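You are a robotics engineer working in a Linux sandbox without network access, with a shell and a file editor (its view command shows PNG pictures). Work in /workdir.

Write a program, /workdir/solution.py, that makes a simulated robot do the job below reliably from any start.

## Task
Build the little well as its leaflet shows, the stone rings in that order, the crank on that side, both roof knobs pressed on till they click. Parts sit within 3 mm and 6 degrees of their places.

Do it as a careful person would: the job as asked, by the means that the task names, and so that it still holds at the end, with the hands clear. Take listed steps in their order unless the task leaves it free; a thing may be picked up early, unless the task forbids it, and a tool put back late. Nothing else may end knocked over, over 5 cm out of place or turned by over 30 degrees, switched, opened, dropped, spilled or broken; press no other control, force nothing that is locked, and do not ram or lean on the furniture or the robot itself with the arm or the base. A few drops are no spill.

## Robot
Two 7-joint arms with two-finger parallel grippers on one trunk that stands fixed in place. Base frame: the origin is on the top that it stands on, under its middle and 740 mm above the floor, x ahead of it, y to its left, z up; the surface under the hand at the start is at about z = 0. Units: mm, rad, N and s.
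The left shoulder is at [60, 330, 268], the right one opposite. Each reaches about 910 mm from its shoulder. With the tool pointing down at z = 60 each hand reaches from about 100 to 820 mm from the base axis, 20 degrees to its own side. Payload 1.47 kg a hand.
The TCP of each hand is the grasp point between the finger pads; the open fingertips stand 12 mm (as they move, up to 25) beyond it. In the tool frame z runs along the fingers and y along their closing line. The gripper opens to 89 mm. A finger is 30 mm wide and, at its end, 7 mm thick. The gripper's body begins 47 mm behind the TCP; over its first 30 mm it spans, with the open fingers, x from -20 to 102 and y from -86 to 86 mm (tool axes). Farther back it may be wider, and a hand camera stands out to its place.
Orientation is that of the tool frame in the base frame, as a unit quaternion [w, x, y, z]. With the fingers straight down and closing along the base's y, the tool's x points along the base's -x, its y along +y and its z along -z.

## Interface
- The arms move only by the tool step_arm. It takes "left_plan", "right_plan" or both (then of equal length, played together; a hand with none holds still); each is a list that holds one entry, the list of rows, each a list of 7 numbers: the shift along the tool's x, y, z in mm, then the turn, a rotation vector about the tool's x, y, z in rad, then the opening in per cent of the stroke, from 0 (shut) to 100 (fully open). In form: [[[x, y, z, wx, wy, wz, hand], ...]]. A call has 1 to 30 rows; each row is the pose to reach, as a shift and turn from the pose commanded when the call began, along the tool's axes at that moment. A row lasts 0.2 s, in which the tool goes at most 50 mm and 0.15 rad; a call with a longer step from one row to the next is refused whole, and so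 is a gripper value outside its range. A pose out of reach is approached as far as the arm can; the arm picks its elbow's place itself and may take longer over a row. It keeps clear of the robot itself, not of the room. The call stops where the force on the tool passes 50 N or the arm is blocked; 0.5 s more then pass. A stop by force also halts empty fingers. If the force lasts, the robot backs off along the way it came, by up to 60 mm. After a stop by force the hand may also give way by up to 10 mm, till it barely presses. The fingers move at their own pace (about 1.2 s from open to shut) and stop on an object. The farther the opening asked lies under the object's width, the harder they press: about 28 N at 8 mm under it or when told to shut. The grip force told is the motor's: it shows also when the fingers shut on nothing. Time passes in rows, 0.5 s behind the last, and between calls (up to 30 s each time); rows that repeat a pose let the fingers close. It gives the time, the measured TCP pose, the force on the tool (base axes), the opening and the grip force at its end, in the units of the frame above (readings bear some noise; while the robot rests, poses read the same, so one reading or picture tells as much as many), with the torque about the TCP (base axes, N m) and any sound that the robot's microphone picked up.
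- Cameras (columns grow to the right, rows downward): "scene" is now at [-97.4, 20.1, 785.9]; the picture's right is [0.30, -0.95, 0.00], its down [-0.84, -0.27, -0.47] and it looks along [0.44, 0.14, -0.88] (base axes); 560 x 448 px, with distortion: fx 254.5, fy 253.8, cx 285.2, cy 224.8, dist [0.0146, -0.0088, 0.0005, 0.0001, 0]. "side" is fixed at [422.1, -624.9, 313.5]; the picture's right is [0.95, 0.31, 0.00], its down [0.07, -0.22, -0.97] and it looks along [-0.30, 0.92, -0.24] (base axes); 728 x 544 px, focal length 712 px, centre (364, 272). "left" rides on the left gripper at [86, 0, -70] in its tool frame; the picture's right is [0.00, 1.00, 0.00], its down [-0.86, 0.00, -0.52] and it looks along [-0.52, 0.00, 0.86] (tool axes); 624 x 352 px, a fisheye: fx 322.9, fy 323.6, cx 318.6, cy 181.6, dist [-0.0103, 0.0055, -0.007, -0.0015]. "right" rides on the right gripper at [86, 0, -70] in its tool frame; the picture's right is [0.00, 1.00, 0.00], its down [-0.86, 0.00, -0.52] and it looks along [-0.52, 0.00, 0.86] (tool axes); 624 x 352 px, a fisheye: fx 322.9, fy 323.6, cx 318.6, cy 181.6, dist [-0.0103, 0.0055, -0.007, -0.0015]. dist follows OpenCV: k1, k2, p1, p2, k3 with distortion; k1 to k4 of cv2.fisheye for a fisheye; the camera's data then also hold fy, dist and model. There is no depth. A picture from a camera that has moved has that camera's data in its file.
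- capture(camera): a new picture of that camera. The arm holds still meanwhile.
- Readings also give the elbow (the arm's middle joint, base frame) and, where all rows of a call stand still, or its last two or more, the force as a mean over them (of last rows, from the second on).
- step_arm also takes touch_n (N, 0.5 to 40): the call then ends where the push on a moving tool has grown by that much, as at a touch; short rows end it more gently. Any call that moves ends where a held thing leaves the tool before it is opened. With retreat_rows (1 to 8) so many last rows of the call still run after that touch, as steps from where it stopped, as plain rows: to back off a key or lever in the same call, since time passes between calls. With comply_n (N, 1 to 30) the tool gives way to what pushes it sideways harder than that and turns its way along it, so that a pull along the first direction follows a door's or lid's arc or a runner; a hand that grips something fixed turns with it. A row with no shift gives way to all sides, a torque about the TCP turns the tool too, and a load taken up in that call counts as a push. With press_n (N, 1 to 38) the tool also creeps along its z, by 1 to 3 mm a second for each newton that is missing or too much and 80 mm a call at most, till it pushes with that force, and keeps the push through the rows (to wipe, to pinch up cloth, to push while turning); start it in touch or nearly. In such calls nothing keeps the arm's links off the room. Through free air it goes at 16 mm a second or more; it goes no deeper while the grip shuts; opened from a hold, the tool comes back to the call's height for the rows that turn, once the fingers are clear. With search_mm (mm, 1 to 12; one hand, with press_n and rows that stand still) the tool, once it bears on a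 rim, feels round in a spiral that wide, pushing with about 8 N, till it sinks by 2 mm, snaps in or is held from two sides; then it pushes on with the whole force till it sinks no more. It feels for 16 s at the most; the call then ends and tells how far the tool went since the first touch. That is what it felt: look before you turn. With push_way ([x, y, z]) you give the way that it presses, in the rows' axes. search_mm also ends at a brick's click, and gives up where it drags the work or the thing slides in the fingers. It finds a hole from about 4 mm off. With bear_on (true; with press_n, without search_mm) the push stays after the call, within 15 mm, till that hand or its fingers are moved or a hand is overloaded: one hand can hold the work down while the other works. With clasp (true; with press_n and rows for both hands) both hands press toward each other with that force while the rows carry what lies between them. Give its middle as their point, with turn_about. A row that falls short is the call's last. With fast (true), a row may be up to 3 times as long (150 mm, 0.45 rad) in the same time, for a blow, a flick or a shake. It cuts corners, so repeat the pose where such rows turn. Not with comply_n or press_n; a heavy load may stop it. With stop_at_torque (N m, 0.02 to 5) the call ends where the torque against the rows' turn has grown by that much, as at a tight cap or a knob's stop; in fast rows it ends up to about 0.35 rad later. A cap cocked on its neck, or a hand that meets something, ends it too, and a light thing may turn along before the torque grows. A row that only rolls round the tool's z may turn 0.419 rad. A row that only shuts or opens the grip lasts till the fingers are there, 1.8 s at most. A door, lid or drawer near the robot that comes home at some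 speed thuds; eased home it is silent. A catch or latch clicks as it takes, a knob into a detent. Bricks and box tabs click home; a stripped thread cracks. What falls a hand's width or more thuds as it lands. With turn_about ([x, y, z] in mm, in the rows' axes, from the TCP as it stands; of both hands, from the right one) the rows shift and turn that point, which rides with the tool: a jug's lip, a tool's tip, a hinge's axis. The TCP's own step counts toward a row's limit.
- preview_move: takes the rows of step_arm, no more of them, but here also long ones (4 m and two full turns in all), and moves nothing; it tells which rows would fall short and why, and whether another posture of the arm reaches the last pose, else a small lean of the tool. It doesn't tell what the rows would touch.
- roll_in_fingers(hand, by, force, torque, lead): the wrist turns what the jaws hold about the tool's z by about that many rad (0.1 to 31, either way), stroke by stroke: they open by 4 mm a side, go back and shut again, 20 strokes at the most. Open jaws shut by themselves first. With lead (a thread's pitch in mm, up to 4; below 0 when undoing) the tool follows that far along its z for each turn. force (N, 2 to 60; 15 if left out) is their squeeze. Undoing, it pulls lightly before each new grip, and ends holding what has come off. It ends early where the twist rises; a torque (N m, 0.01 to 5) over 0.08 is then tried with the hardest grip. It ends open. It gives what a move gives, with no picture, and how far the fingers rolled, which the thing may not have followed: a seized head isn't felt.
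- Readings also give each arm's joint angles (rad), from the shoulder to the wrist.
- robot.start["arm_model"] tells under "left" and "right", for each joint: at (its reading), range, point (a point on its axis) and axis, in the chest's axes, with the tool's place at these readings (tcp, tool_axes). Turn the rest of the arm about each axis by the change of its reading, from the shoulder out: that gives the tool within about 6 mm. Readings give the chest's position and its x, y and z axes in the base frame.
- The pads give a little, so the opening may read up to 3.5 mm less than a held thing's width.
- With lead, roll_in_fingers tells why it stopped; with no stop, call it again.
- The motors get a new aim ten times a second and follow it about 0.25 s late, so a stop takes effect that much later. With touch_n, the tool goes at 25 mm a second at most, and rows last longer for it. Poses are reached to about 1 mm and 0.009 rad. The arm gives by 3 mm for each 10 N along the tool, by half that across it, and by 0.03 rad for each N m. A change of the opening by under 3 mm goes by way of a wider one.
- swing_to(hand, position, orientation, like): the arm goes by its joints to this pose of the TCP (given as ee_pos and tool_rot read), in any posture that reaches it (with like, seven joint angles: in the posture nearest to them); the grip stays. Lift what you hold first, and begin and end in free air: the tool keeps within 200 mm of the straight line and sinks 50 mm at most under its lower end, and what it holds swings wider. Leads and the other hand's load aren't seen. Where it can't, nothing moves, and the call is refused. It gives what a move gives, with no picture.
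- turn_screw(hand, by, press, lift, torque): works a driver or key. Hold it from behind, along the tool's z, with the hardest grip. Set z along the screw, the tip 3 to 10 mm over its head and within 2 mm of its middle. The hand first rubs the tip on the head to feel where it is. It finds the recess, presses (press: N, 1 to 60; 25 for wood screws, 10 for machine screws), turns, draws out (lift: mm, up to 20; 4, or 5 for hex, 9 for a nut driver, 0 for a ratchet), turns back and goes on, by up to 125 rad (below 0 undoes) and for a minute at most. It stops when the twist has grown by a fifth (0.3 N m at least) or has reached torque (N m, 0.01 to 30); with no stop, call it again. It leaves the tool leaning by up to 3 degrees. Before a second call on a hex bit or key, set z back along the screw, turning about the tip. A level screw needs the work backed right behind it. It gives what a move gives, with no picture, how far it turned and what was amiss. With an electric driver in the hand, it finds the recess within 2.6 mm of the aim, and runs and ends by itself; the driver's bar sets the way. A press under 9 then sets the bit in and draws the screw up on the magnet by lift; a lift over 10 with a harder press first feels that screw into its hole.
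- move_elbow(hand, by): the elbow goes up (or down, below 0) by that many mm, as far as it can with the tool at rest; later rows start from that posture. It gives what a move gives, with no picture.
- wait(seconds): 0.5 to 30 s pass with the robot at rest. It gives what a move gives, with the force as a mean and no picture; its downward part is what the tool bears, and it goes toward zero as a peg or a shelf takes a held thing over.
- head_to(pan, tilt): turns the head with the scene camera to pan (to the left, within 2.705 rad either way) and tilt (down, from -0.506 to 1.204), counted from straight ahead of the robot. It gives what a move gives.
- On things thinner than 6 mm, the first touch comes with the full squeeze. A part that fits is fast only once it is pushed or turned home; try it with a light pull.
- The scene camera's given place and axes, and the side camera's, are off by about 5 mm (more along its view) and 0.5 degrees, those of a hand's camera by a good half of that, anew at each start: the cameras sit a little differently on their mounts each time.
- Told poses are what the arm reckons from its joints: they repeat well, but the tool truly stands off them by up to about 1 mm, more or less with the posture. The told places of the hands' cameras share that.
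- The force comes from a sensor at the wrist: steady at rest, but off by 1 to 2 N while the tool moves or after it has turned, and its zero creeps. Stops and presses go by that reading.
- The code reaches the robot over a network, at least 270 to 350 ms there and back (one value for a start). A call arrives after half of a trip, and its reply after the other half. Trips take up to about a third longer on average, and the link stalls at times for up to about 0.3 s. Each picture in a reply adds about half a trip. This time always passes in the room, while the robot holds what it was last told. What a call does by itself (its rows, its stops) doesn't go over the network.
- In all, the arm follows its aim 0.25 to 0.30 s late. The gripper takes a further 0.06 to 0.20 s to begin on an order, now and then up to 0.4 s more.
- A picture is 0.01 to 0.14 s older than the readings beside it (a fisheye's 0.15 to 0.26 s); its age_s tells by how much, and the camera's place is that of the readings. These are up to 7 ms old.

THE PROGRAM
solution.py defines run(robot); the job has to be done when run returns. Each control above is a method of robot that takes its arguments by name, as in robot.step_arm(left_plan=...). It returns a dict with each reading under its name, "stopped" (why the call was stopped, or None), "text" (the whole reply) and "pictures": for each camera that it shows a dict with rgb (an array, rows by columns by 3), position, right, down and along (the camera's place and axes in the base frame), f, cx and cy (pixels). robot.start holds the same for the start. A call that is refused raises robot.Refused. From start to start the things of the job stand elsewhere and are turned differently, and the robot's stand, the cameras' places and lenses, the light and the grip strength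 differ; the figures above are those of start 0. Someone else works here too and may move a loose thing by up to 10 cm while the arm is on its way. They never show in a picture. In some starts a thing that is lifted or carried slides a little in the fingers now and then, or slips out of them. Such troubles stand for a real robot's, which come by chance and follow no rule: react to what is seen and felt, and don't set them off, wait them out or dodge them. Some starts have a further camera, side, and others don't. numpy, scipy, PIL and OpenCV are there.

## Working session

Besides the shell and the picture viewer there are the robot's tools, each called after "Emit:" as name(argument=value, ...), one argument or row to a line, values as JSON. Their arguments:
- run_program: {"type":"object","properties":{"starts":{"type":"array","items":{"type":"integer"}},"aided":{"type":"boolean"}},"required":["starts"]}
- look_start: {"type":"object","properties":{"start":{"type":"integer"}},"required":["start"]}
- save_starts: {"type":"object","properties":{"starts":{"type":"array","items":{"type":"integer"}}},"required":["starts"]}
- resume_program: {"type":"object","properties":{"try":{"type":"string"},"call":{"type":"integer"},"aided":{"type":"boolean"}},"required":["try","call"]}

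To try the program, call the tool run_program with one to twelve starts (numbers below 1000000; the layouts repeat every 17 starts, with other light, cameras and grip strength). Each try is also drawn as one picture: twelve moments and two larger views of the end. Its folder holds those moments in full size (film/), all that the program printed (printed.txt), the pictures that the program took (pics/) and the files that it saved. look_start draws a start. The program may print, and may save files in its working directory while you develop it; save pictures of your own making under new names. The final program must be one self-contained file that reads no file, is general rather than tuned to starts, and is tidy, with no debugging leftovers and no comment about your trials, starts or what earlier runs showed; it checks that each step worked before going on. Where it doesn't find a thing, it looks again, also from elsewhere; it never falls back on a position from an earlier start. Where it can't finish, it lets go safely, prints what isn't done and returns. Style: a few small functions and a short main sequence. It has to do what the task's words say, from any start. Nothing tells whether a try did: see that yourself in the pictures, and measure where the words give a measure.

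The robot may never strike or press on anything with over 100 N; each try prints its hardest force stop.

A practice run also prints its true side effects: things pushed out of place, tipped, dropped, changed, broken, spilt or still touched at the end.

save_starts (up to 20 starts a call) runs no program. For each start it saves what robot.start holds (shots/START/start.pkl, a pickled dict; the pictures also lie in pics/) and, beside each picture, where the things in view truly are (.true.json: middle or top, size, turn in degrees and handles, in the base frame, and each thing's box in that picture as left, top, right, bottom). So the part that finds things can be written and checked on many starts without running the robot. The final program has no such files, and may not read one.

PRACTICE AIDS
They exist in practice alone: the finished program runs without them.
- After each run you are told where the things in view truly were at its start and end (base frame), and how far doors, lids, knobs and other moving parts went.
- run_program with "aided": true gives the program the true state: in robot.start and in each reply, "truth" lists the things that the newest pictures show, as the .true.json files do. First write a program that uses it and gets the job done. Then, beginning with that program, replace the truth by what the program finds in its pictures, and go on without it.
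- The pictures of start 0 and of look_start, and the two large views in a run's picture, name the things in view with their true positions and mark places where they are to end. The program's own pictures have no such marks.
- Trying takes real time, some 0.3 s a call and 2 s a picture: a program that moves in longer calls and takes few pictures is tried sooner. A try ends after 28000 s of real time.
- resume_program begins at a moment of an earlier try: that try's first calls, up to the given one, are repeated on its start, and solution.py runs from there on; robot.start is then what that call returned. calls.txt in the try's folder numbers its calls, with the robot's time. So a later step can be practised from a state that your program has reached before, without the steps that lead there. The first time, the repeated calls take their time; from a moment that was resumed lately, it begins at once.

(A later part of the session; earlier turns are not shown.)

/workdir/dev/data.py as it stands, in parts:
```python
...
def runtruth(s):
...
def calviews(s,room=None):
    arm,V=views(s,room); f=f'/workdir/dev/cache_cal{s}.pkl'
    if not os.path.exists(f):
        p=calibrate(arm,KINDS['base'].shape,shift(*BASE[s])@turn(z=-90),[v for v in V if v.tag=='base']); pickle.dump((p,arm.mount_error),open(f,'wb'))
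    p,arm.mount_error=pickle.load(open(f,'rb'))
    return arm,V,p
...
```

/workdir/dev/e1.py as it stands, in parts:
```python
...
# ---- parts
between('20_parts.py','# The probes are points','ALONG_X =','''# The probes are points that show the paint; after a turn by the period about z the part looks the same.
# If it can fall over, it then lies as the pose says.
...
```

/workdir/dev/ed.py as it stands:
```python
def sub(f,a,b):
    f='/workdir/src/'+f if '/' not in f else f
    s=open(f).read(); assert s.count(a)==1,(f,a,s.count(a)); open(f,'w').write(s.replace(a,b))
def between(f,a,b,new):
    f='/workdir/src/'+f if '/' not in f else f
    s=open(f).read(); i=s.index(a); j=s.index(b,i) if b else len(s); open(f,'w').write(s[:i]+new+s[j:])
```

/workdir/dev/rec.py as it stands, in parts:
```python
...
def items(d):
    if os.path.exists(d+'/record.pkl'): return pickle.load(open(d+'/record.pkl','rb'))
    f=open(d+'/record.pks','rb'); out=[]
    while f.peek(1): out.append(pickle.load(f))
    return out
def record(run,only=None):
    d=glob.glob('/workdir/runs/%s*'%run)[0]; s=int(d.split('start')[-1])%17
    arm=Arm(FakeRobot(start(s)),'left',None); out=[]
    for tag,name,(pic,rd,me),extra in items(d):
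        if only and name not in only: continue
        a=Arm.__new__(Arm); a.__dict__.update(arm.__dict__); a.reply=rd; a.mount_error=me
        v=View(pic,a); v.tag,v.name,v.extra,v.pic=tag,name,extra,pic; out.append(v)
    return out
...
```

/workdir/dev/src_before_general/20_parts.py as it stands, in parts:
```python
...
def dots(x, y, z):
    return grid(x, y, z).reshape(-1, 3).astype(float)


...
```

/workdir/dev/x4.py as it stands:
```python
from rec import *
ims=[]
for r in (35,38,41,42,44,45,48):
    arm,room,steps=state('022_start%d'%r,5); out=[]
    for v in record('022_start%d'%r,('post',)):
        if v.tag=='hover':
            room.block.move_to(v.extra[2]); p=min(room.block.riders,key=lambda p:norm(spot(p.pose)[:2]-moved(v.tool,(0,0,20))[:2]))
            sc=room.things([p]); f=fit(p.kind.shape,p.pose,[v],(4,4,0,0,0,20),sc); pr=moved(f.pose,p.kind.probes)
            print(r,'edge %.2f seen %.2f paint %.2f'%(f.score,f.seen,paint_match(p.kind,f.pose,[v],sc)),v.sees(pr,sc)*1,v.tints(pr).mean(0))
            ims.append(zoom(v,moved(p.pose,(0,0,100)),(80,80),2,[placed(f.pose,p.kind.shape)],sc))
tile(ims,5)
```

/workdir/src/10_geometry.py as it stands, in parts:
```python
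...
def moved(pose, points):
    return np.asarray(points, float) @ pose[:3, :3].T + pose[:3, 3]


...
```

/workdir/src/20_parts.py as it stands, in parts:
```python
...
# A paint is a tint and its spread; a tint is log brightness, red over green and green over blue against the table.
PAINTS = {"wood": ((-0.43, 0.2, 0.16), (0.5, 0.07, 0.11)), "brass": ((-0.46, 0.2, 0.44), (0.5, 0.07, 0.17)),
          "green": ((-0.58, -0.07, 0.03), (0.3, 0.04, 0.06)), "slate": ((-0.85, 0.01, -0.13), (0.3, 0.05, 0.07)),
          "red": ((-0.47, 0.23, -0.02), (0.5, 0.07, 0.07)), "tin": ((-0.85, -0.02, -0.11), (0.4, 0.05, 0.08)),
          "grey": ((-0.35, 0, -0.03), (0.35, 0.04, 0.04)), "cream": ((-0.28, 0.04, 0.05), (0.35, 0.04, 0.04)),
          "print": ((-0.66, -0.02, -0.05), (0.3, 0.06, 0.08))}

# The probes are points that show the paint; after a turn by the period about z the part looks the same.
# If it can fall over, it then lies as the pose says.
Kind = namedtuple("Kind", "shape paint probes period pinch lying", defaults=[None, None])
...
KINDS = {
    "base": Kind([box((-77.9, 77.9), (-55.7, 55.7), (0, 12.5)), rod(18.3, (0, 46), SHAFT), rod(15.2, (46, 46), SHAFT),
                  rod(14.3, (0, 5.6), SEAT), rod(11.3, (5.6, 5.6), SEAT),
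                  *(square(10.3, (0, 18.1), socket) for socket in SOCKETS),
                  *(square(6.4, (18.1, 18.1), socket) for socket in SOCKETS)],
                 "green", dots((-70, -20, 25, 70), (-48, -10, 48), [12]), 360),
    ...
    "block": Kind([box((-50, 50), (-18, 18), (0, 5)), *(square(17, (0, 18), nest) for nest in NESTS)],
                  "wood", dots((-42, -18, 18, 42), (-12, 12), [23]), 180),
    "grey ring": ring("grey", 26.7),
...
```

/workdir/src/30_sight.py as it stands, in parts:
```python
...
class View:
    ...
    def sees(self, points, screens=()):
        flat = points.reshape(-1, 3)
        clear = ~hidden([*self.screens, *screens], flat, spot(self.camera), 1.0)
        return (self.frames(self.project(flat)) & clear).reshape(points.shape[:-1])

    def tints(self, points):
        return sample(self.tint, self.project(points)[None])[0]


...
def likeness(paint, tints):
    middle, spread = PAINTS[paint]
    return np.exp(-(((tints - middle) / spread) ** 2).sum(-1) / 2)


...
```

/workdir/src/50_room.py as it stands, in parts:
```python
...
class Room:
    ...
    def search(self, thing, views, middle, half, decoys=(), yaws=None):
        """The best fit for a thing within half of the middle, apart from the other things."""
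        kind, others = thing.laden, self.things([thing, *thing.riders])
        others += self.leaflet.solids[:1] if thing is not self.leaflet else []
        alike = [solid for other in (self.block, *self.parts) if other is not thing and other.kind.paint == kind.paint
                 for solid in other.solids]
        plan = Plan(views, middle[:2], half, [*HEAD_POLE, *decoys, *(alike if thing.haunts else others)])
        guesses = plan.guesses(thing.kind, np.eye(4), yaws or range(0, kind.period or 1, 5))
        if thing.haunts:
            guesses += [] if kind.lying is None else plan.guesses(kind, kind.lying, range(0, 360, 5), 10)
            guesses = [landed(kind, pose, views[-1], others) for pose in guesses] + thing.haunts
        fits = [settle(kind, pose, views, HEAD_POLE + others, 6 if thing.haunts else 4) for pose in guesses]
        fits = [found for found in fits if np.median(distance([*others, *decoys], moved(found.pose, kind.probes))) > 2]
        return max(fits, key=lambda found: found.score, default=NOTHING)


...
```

View /workdir/dev/m.png

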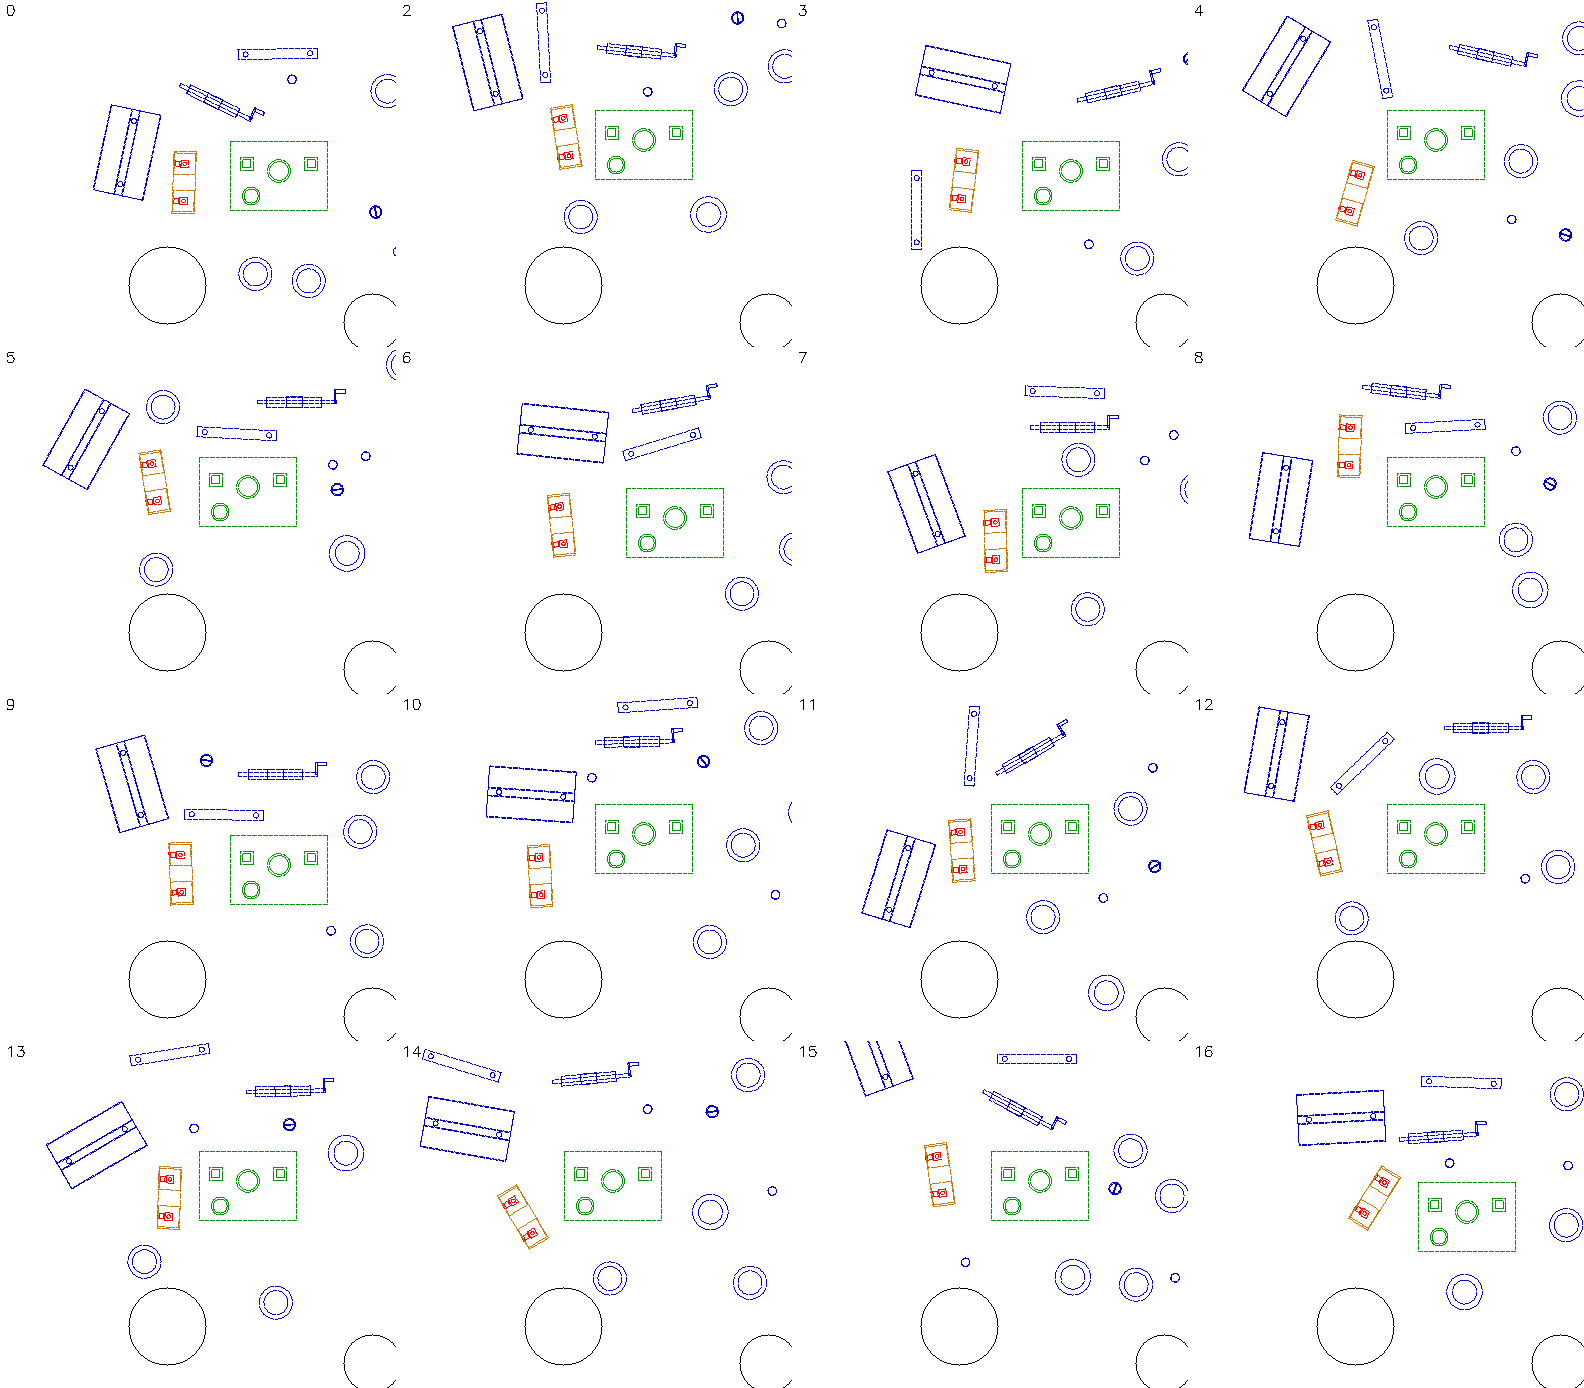

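```bash
cd /workdir/dev && export OMP_NUM_THREADS=1 OPENBLAS_NUM_THREADS=1 && sed -i 's/v.extra\[2\]/v.extra[1]/' x4.py && python3 x4.py
```

```text
35 edge 0.53 seen 0.91 paint 0.70 [1 1 1 1 1 1 1 1] [-0.52  0.2   0.08]
35 edge 0.52 seen 0.86 paint 0.48 [1 1 1 1 1 1 1 1] [-0.66  0.19  0.04]
38 edge 0.37 seen 0.91 paint 0.35 [1 1 1 1 1 1 1 1] [-0.59  0.17  0.02]
38 edge 0.54 seen 0.50 paint 0.00 [0 0 0 0 0 0 0 0] [-0.62  0.2   0.01]
41 edge 0.43 seen 0.91 paint 0.27 [1 1 1 1 1 1 1 1] [-0.68  0.16  0.01]
41 edge 0.46 seen 0.79 paint 0.25 [0 0 0 0 0 0 1 1] [-0.77  0.17  0.  ]
42 edge 0.49 seen 0.88 paint 0.23 [1 1 1 1 1 1 1 1] [-0.64  0.14  0.  ]
42 edge 0.51 seen 0.90 paint 0.36 [1 1 1 1 1 1 1 1] [-0.64  0.16  0.03]
44 edge 0.42 seen 0.90 paint 0.23 [1 1 1 1 1 1 1 1] [-0.61  0.16 -0.01]
44 edge 0.53 seen 0.67 paint 0.23 [0 0 0 0 0 1 1 1] [-0.73  0.17 -0.01]
45 edge 0.42 seen 0.91 paint 0.21 [1 1 1 1 1 1 1 1] [-0.6   0.15 -0.01]
45 edge 0.55 seen 0.90 paint 0.28 [1 1 1 1 1 1 1 1] [-0.58  0.16  0.  ]
48 edge 0.45 seen 0.91 paint 0.25 [1 1 1 1 1 1 1 1] [-0.72  0.16  0.  ]
48 edge 0.51 seen 0.87 paint 0.36 [1 1 1 1 1 1 1 1] [-0.71  0.18  0.03]
```

View /workdir/dev/m.png

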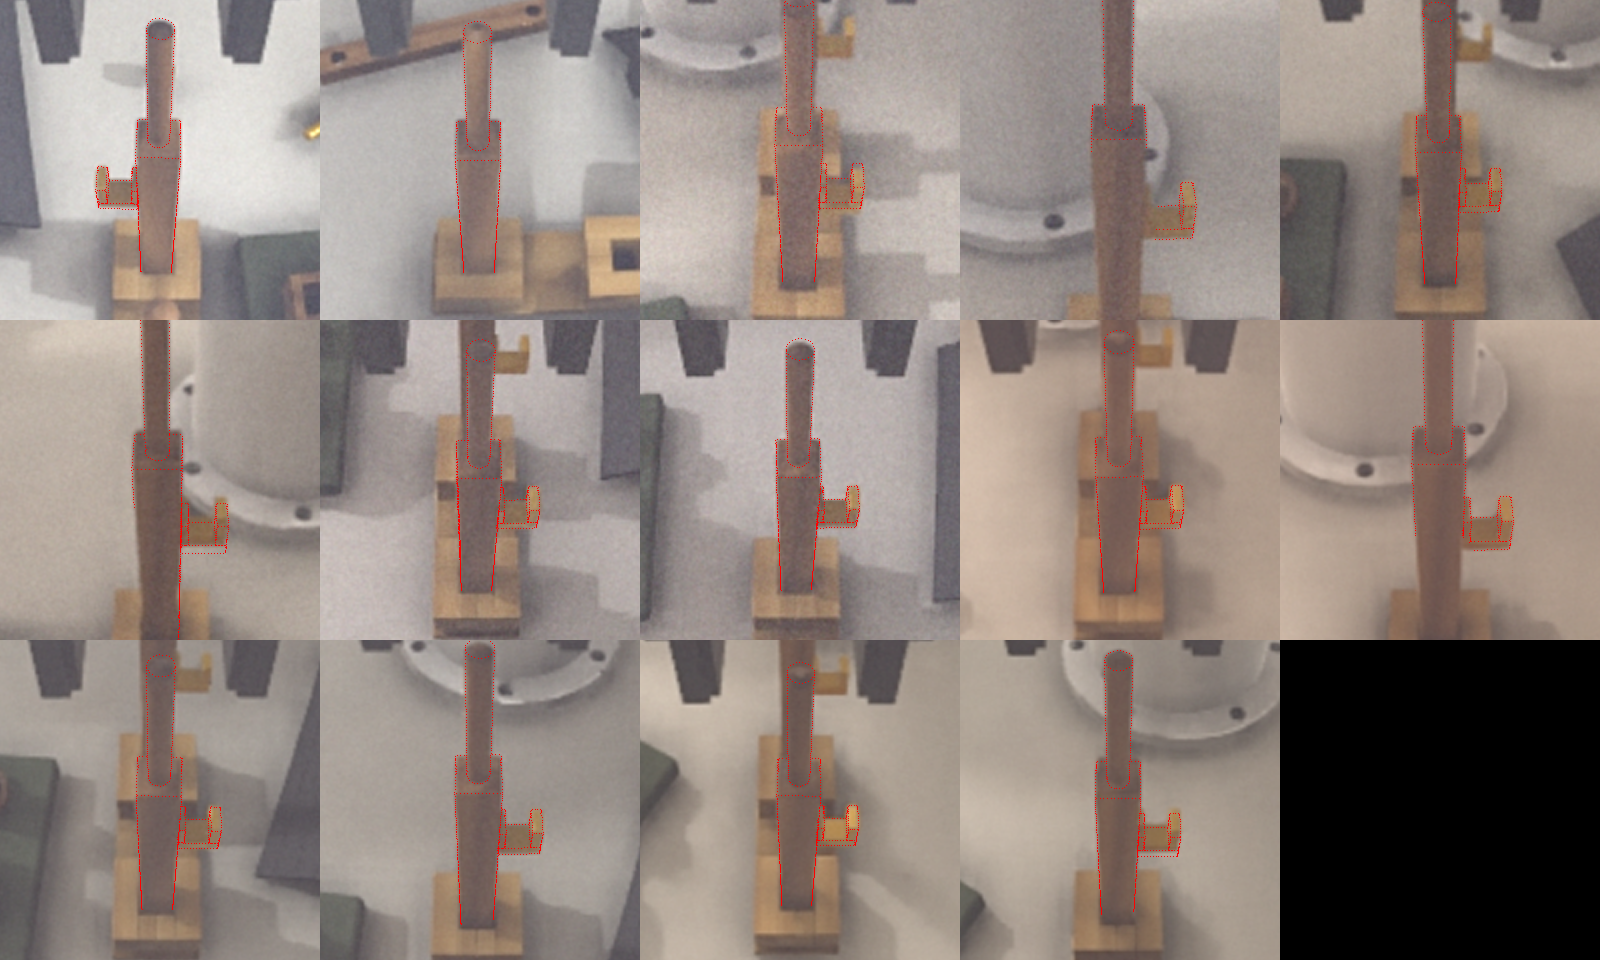

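```bash
cd /workdir/dev && export OMP_NUM_THREADS=1 OPENBLAS_NUM_THREADS=1 && cat > x5.py <<'EOF'
from rec import *
T={}
for r in (35,38,39,40,41,42,44,45,48,49,34,37):
    for v in record('022_start%d'%r):
        if v.tag=='hover':
            P=v.extra[1]; items=[(v.name,P)] if v.name!='post' else [('block',P)]
            for n,P in items:
                pr=moved(P,KINDS[n].probes); t=v.tints(pr)[v.sees(pr)]
                if len(t): T.setdefault(n,[]).append(np.median(t,0))
        if v.tag=='between' and v.name=='post':
            pr=moved(v.extra[0],KINDS['post'].probes); t=v.tints(pr)[v.sees(pr)]
            if len(t): T.setdefault('post',[]).append(np.median(t,0))
for s in range(17):
    arm,V,bp=calviews(s); R=runtruth(s)
    for n in ('post','beam','windlass','block','pail'):
        for P in R[n]:
            for v in V:
                if v.tag in('base','leaflet'): continue
                pr=moved(P,KINDS[n].probes); t=v.tints(pr)[v.sees(pr)]
                if len(t)>3: T.setdefault(n+' far',[]).append(np.median(t,0))
for n,t in sorted(T.items()): t=np.array(t); print(n,len(t),np.median(t,0),np.percentile(t,5,0),np.percentile(t,95,0))
EOF
python3 x5.py
```

```text
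beam 10 [-0.38  0.21  0.13] [-0.39  0.09  0.05] [-0.11  0.22  0.16]
beam far 37 [-0.47  0.22  0.15] [-0.65  0.18  0.08] [-0.29  0.24  0.19]
block 39 [-0.22  0.17  0.19] [-0.36 -0.   -0.01] [0.02 0.19 0.25]
block far 67 [-0.4   0.18  0.21] [-0.56  0.16  0.14] [-0.25  0.2   0.27]
cream ring 16 [-0.25  0.03  0.04] [-0.42  0.01 -0.  ] [-0.08  0.04  0.06]
grey ring 28 [-0.4   0.   -0.04] [-0.47 -0.   -0.05] [-0.12  0.01 -0.01]
knob 22 [-0.52  0.2   0.41] [-0.68 -0.   -0.  ] [0.03 0.21 0.55]
pail 12 [-0.91 -0.02 -0.16] [-1.11 -0.04 -0.18] [-0.78 -0.   -0.11]
pail far 41 [-0.73 -0.02 -0.11] [-0.95 -0.04 -0.15] [-0.49 -0.   -0.07]
post 23 [-0.63  0.16 -0.  ] [-0.71  0.14 -0.04] [-0.44  0.22  0.09]
post far 113 [-0.54  0.2   0.1 ] [-0.81  0.15 -0.01] [-0.37  0.25  0.23]
red ring 13 [-0.53  0.24 -0.03] [-0.72  0.1  -0.06] [-0.26  0.29  0.  ]
roof 10 [-0.71  0.01 -0.14] [-0.75 -0.01 -0.16] [-0.53  0.02 -0.12]
windlass 13 [-0.34  0.2   0.14] [-0.41  0.16  0.09] [-0.26  0.22  0.18]
windlass far 33 [-0.42  0.21  0.15] [-0.59  0.17  0.09] [-0.17  0.25  0.19]
```

```bash
cd /workdir/dev && export OMP_NUM_THREADS=1 OPENBLAS_NUM_THREADS=1 && python3 - <<'EOF'
from ed import *
between('20_parts.py','PAINTS = {','''
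# The probes''','''PAINTS = {"wood": ((-0.5, 0.19, 0.1), (0.5, 0.07, 0.12)), "pine": ((-0.38, 0.18, 0.19), (0.5, 0.07, 0.12)),
          "brass": ((-0.46, 0.2, 0.44), (0.5, 0.07, 0.17)), "tin": ((-0.85, -0.02, -0.12), (0.4, 0.05, 0.08)),
          "green": ((-0.58, -0.07, 0.03), (0.3, 0.04, 0.06)), "slate": ((-0.85, 0.01, -0.13), (0.3, 0.05, 0.07)),
          "grey": ((-0.35, 0, -0.03), (0.35, 0.04, 0.04)), "cream": ((-0.28, 0.04, 0.05), (0.35, 0.04, 0.04)),
          "red": ((-0.47, 0.23, -0.02), (0.5, 0.07, 0.07)), "print": ((-0.66, -0.02, -0.05), (0.3, 0.06, 0.08))}
''')
sub('20_parts.py','"wood", dots((-42, -18, 18, 42)','"pine", dots((-42, -18, 18, 42)')
sub('50_room.py','''        alike = [solid for other in (self.block, *self.parts) if other is not thing and other.kind.paint == kind.paint
                 for solid in other.solids]''','''        alike = [solid for other in (self.block, *self.parts) for solid in other.solids
                 if other not in (thing, *thing.riders) and likeness(kind.paint, np.array(PAINTS[other.kind.paint][0])) > 0.5]''')
EOF
cd .. && ./build.sh dev/log.py && cd dev && (python3 v9.py 0 2 4 6 8 > o1.txt 2>&1 & python3 v9.py 1 3 12 13 16 > o2.txt 2>&1; wait); cat o1.txt o2.txt | cut -c1-50; python3 x4.py | cut -c1-40
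```

```text
0 bloc 0.38 roof 0.51 beam 0.55 wind 0.44 red  0.5
2 bloc 0.27 roof 0.33 beam 0.40 wind 0.28 red  0.5
4 bloc 0.38 roof 0.43 beam 0.62 wind 0.45 red  0.5
6 bloc 0.31 roof 0.49 beam 0.46 wind 0.09(69!) red
8 bloc 0.44 roof 0.55 beam 0.55 wind 0.48 red  0.4
1 bloc 0.36 roof 0.45 beam 0.52 wind 0.40 red  0.5
3 bloc 0.41 roof 0.55 beam 0.62 wind 0.42 red  0.5
12 bloc 0.35 roof 0.45 beam 0.61 wind 0.43 red  0.
13 bloc 0.41 roof 0.51 beam 0.69 wind 0.47 red  0.
16 bloc 0.27 roof 0.45 beam 0.43 wind 0.26 red  0.
35 edge 0.53 seen 0.91 paint 0.90 [1 1 1
35 edge 0.52 seen 0.86 paint 0.78 [1 1 1
38 edge 0.37 seen 0.91 paint 0.67 [1 1 1
38 edge 0.54 seen 0.50 paint 0.00 [0 0 0
41 edge 0.43 seen 0.91 paint 0.58 [1 1 1
41 edge 0.46 seen 0.79 paint 0.53 [0 0 0
42 edge 0.49 seen 0.88 paint 0.52 [1 1 1
42 edge 0.51 seen 0.90 paint 0.68 [1 1 1
44 edge 0.42 seen 0.90 paint 0.55 [1 1 1
44 edge 0.53 seen 0.67 paint 0.52 [0 0 0
45 edge 0.42 seen 0.91 paint 0.50 [1 1 1
45 edge 0.55 seen 0.90 paint 0.61 [1 1 1
48 edge 0.45 seen 0.91 paint 0.57 [1 1 1
48 edge 0.51 seen 0.87 paint 0.70 [1 1 1
```

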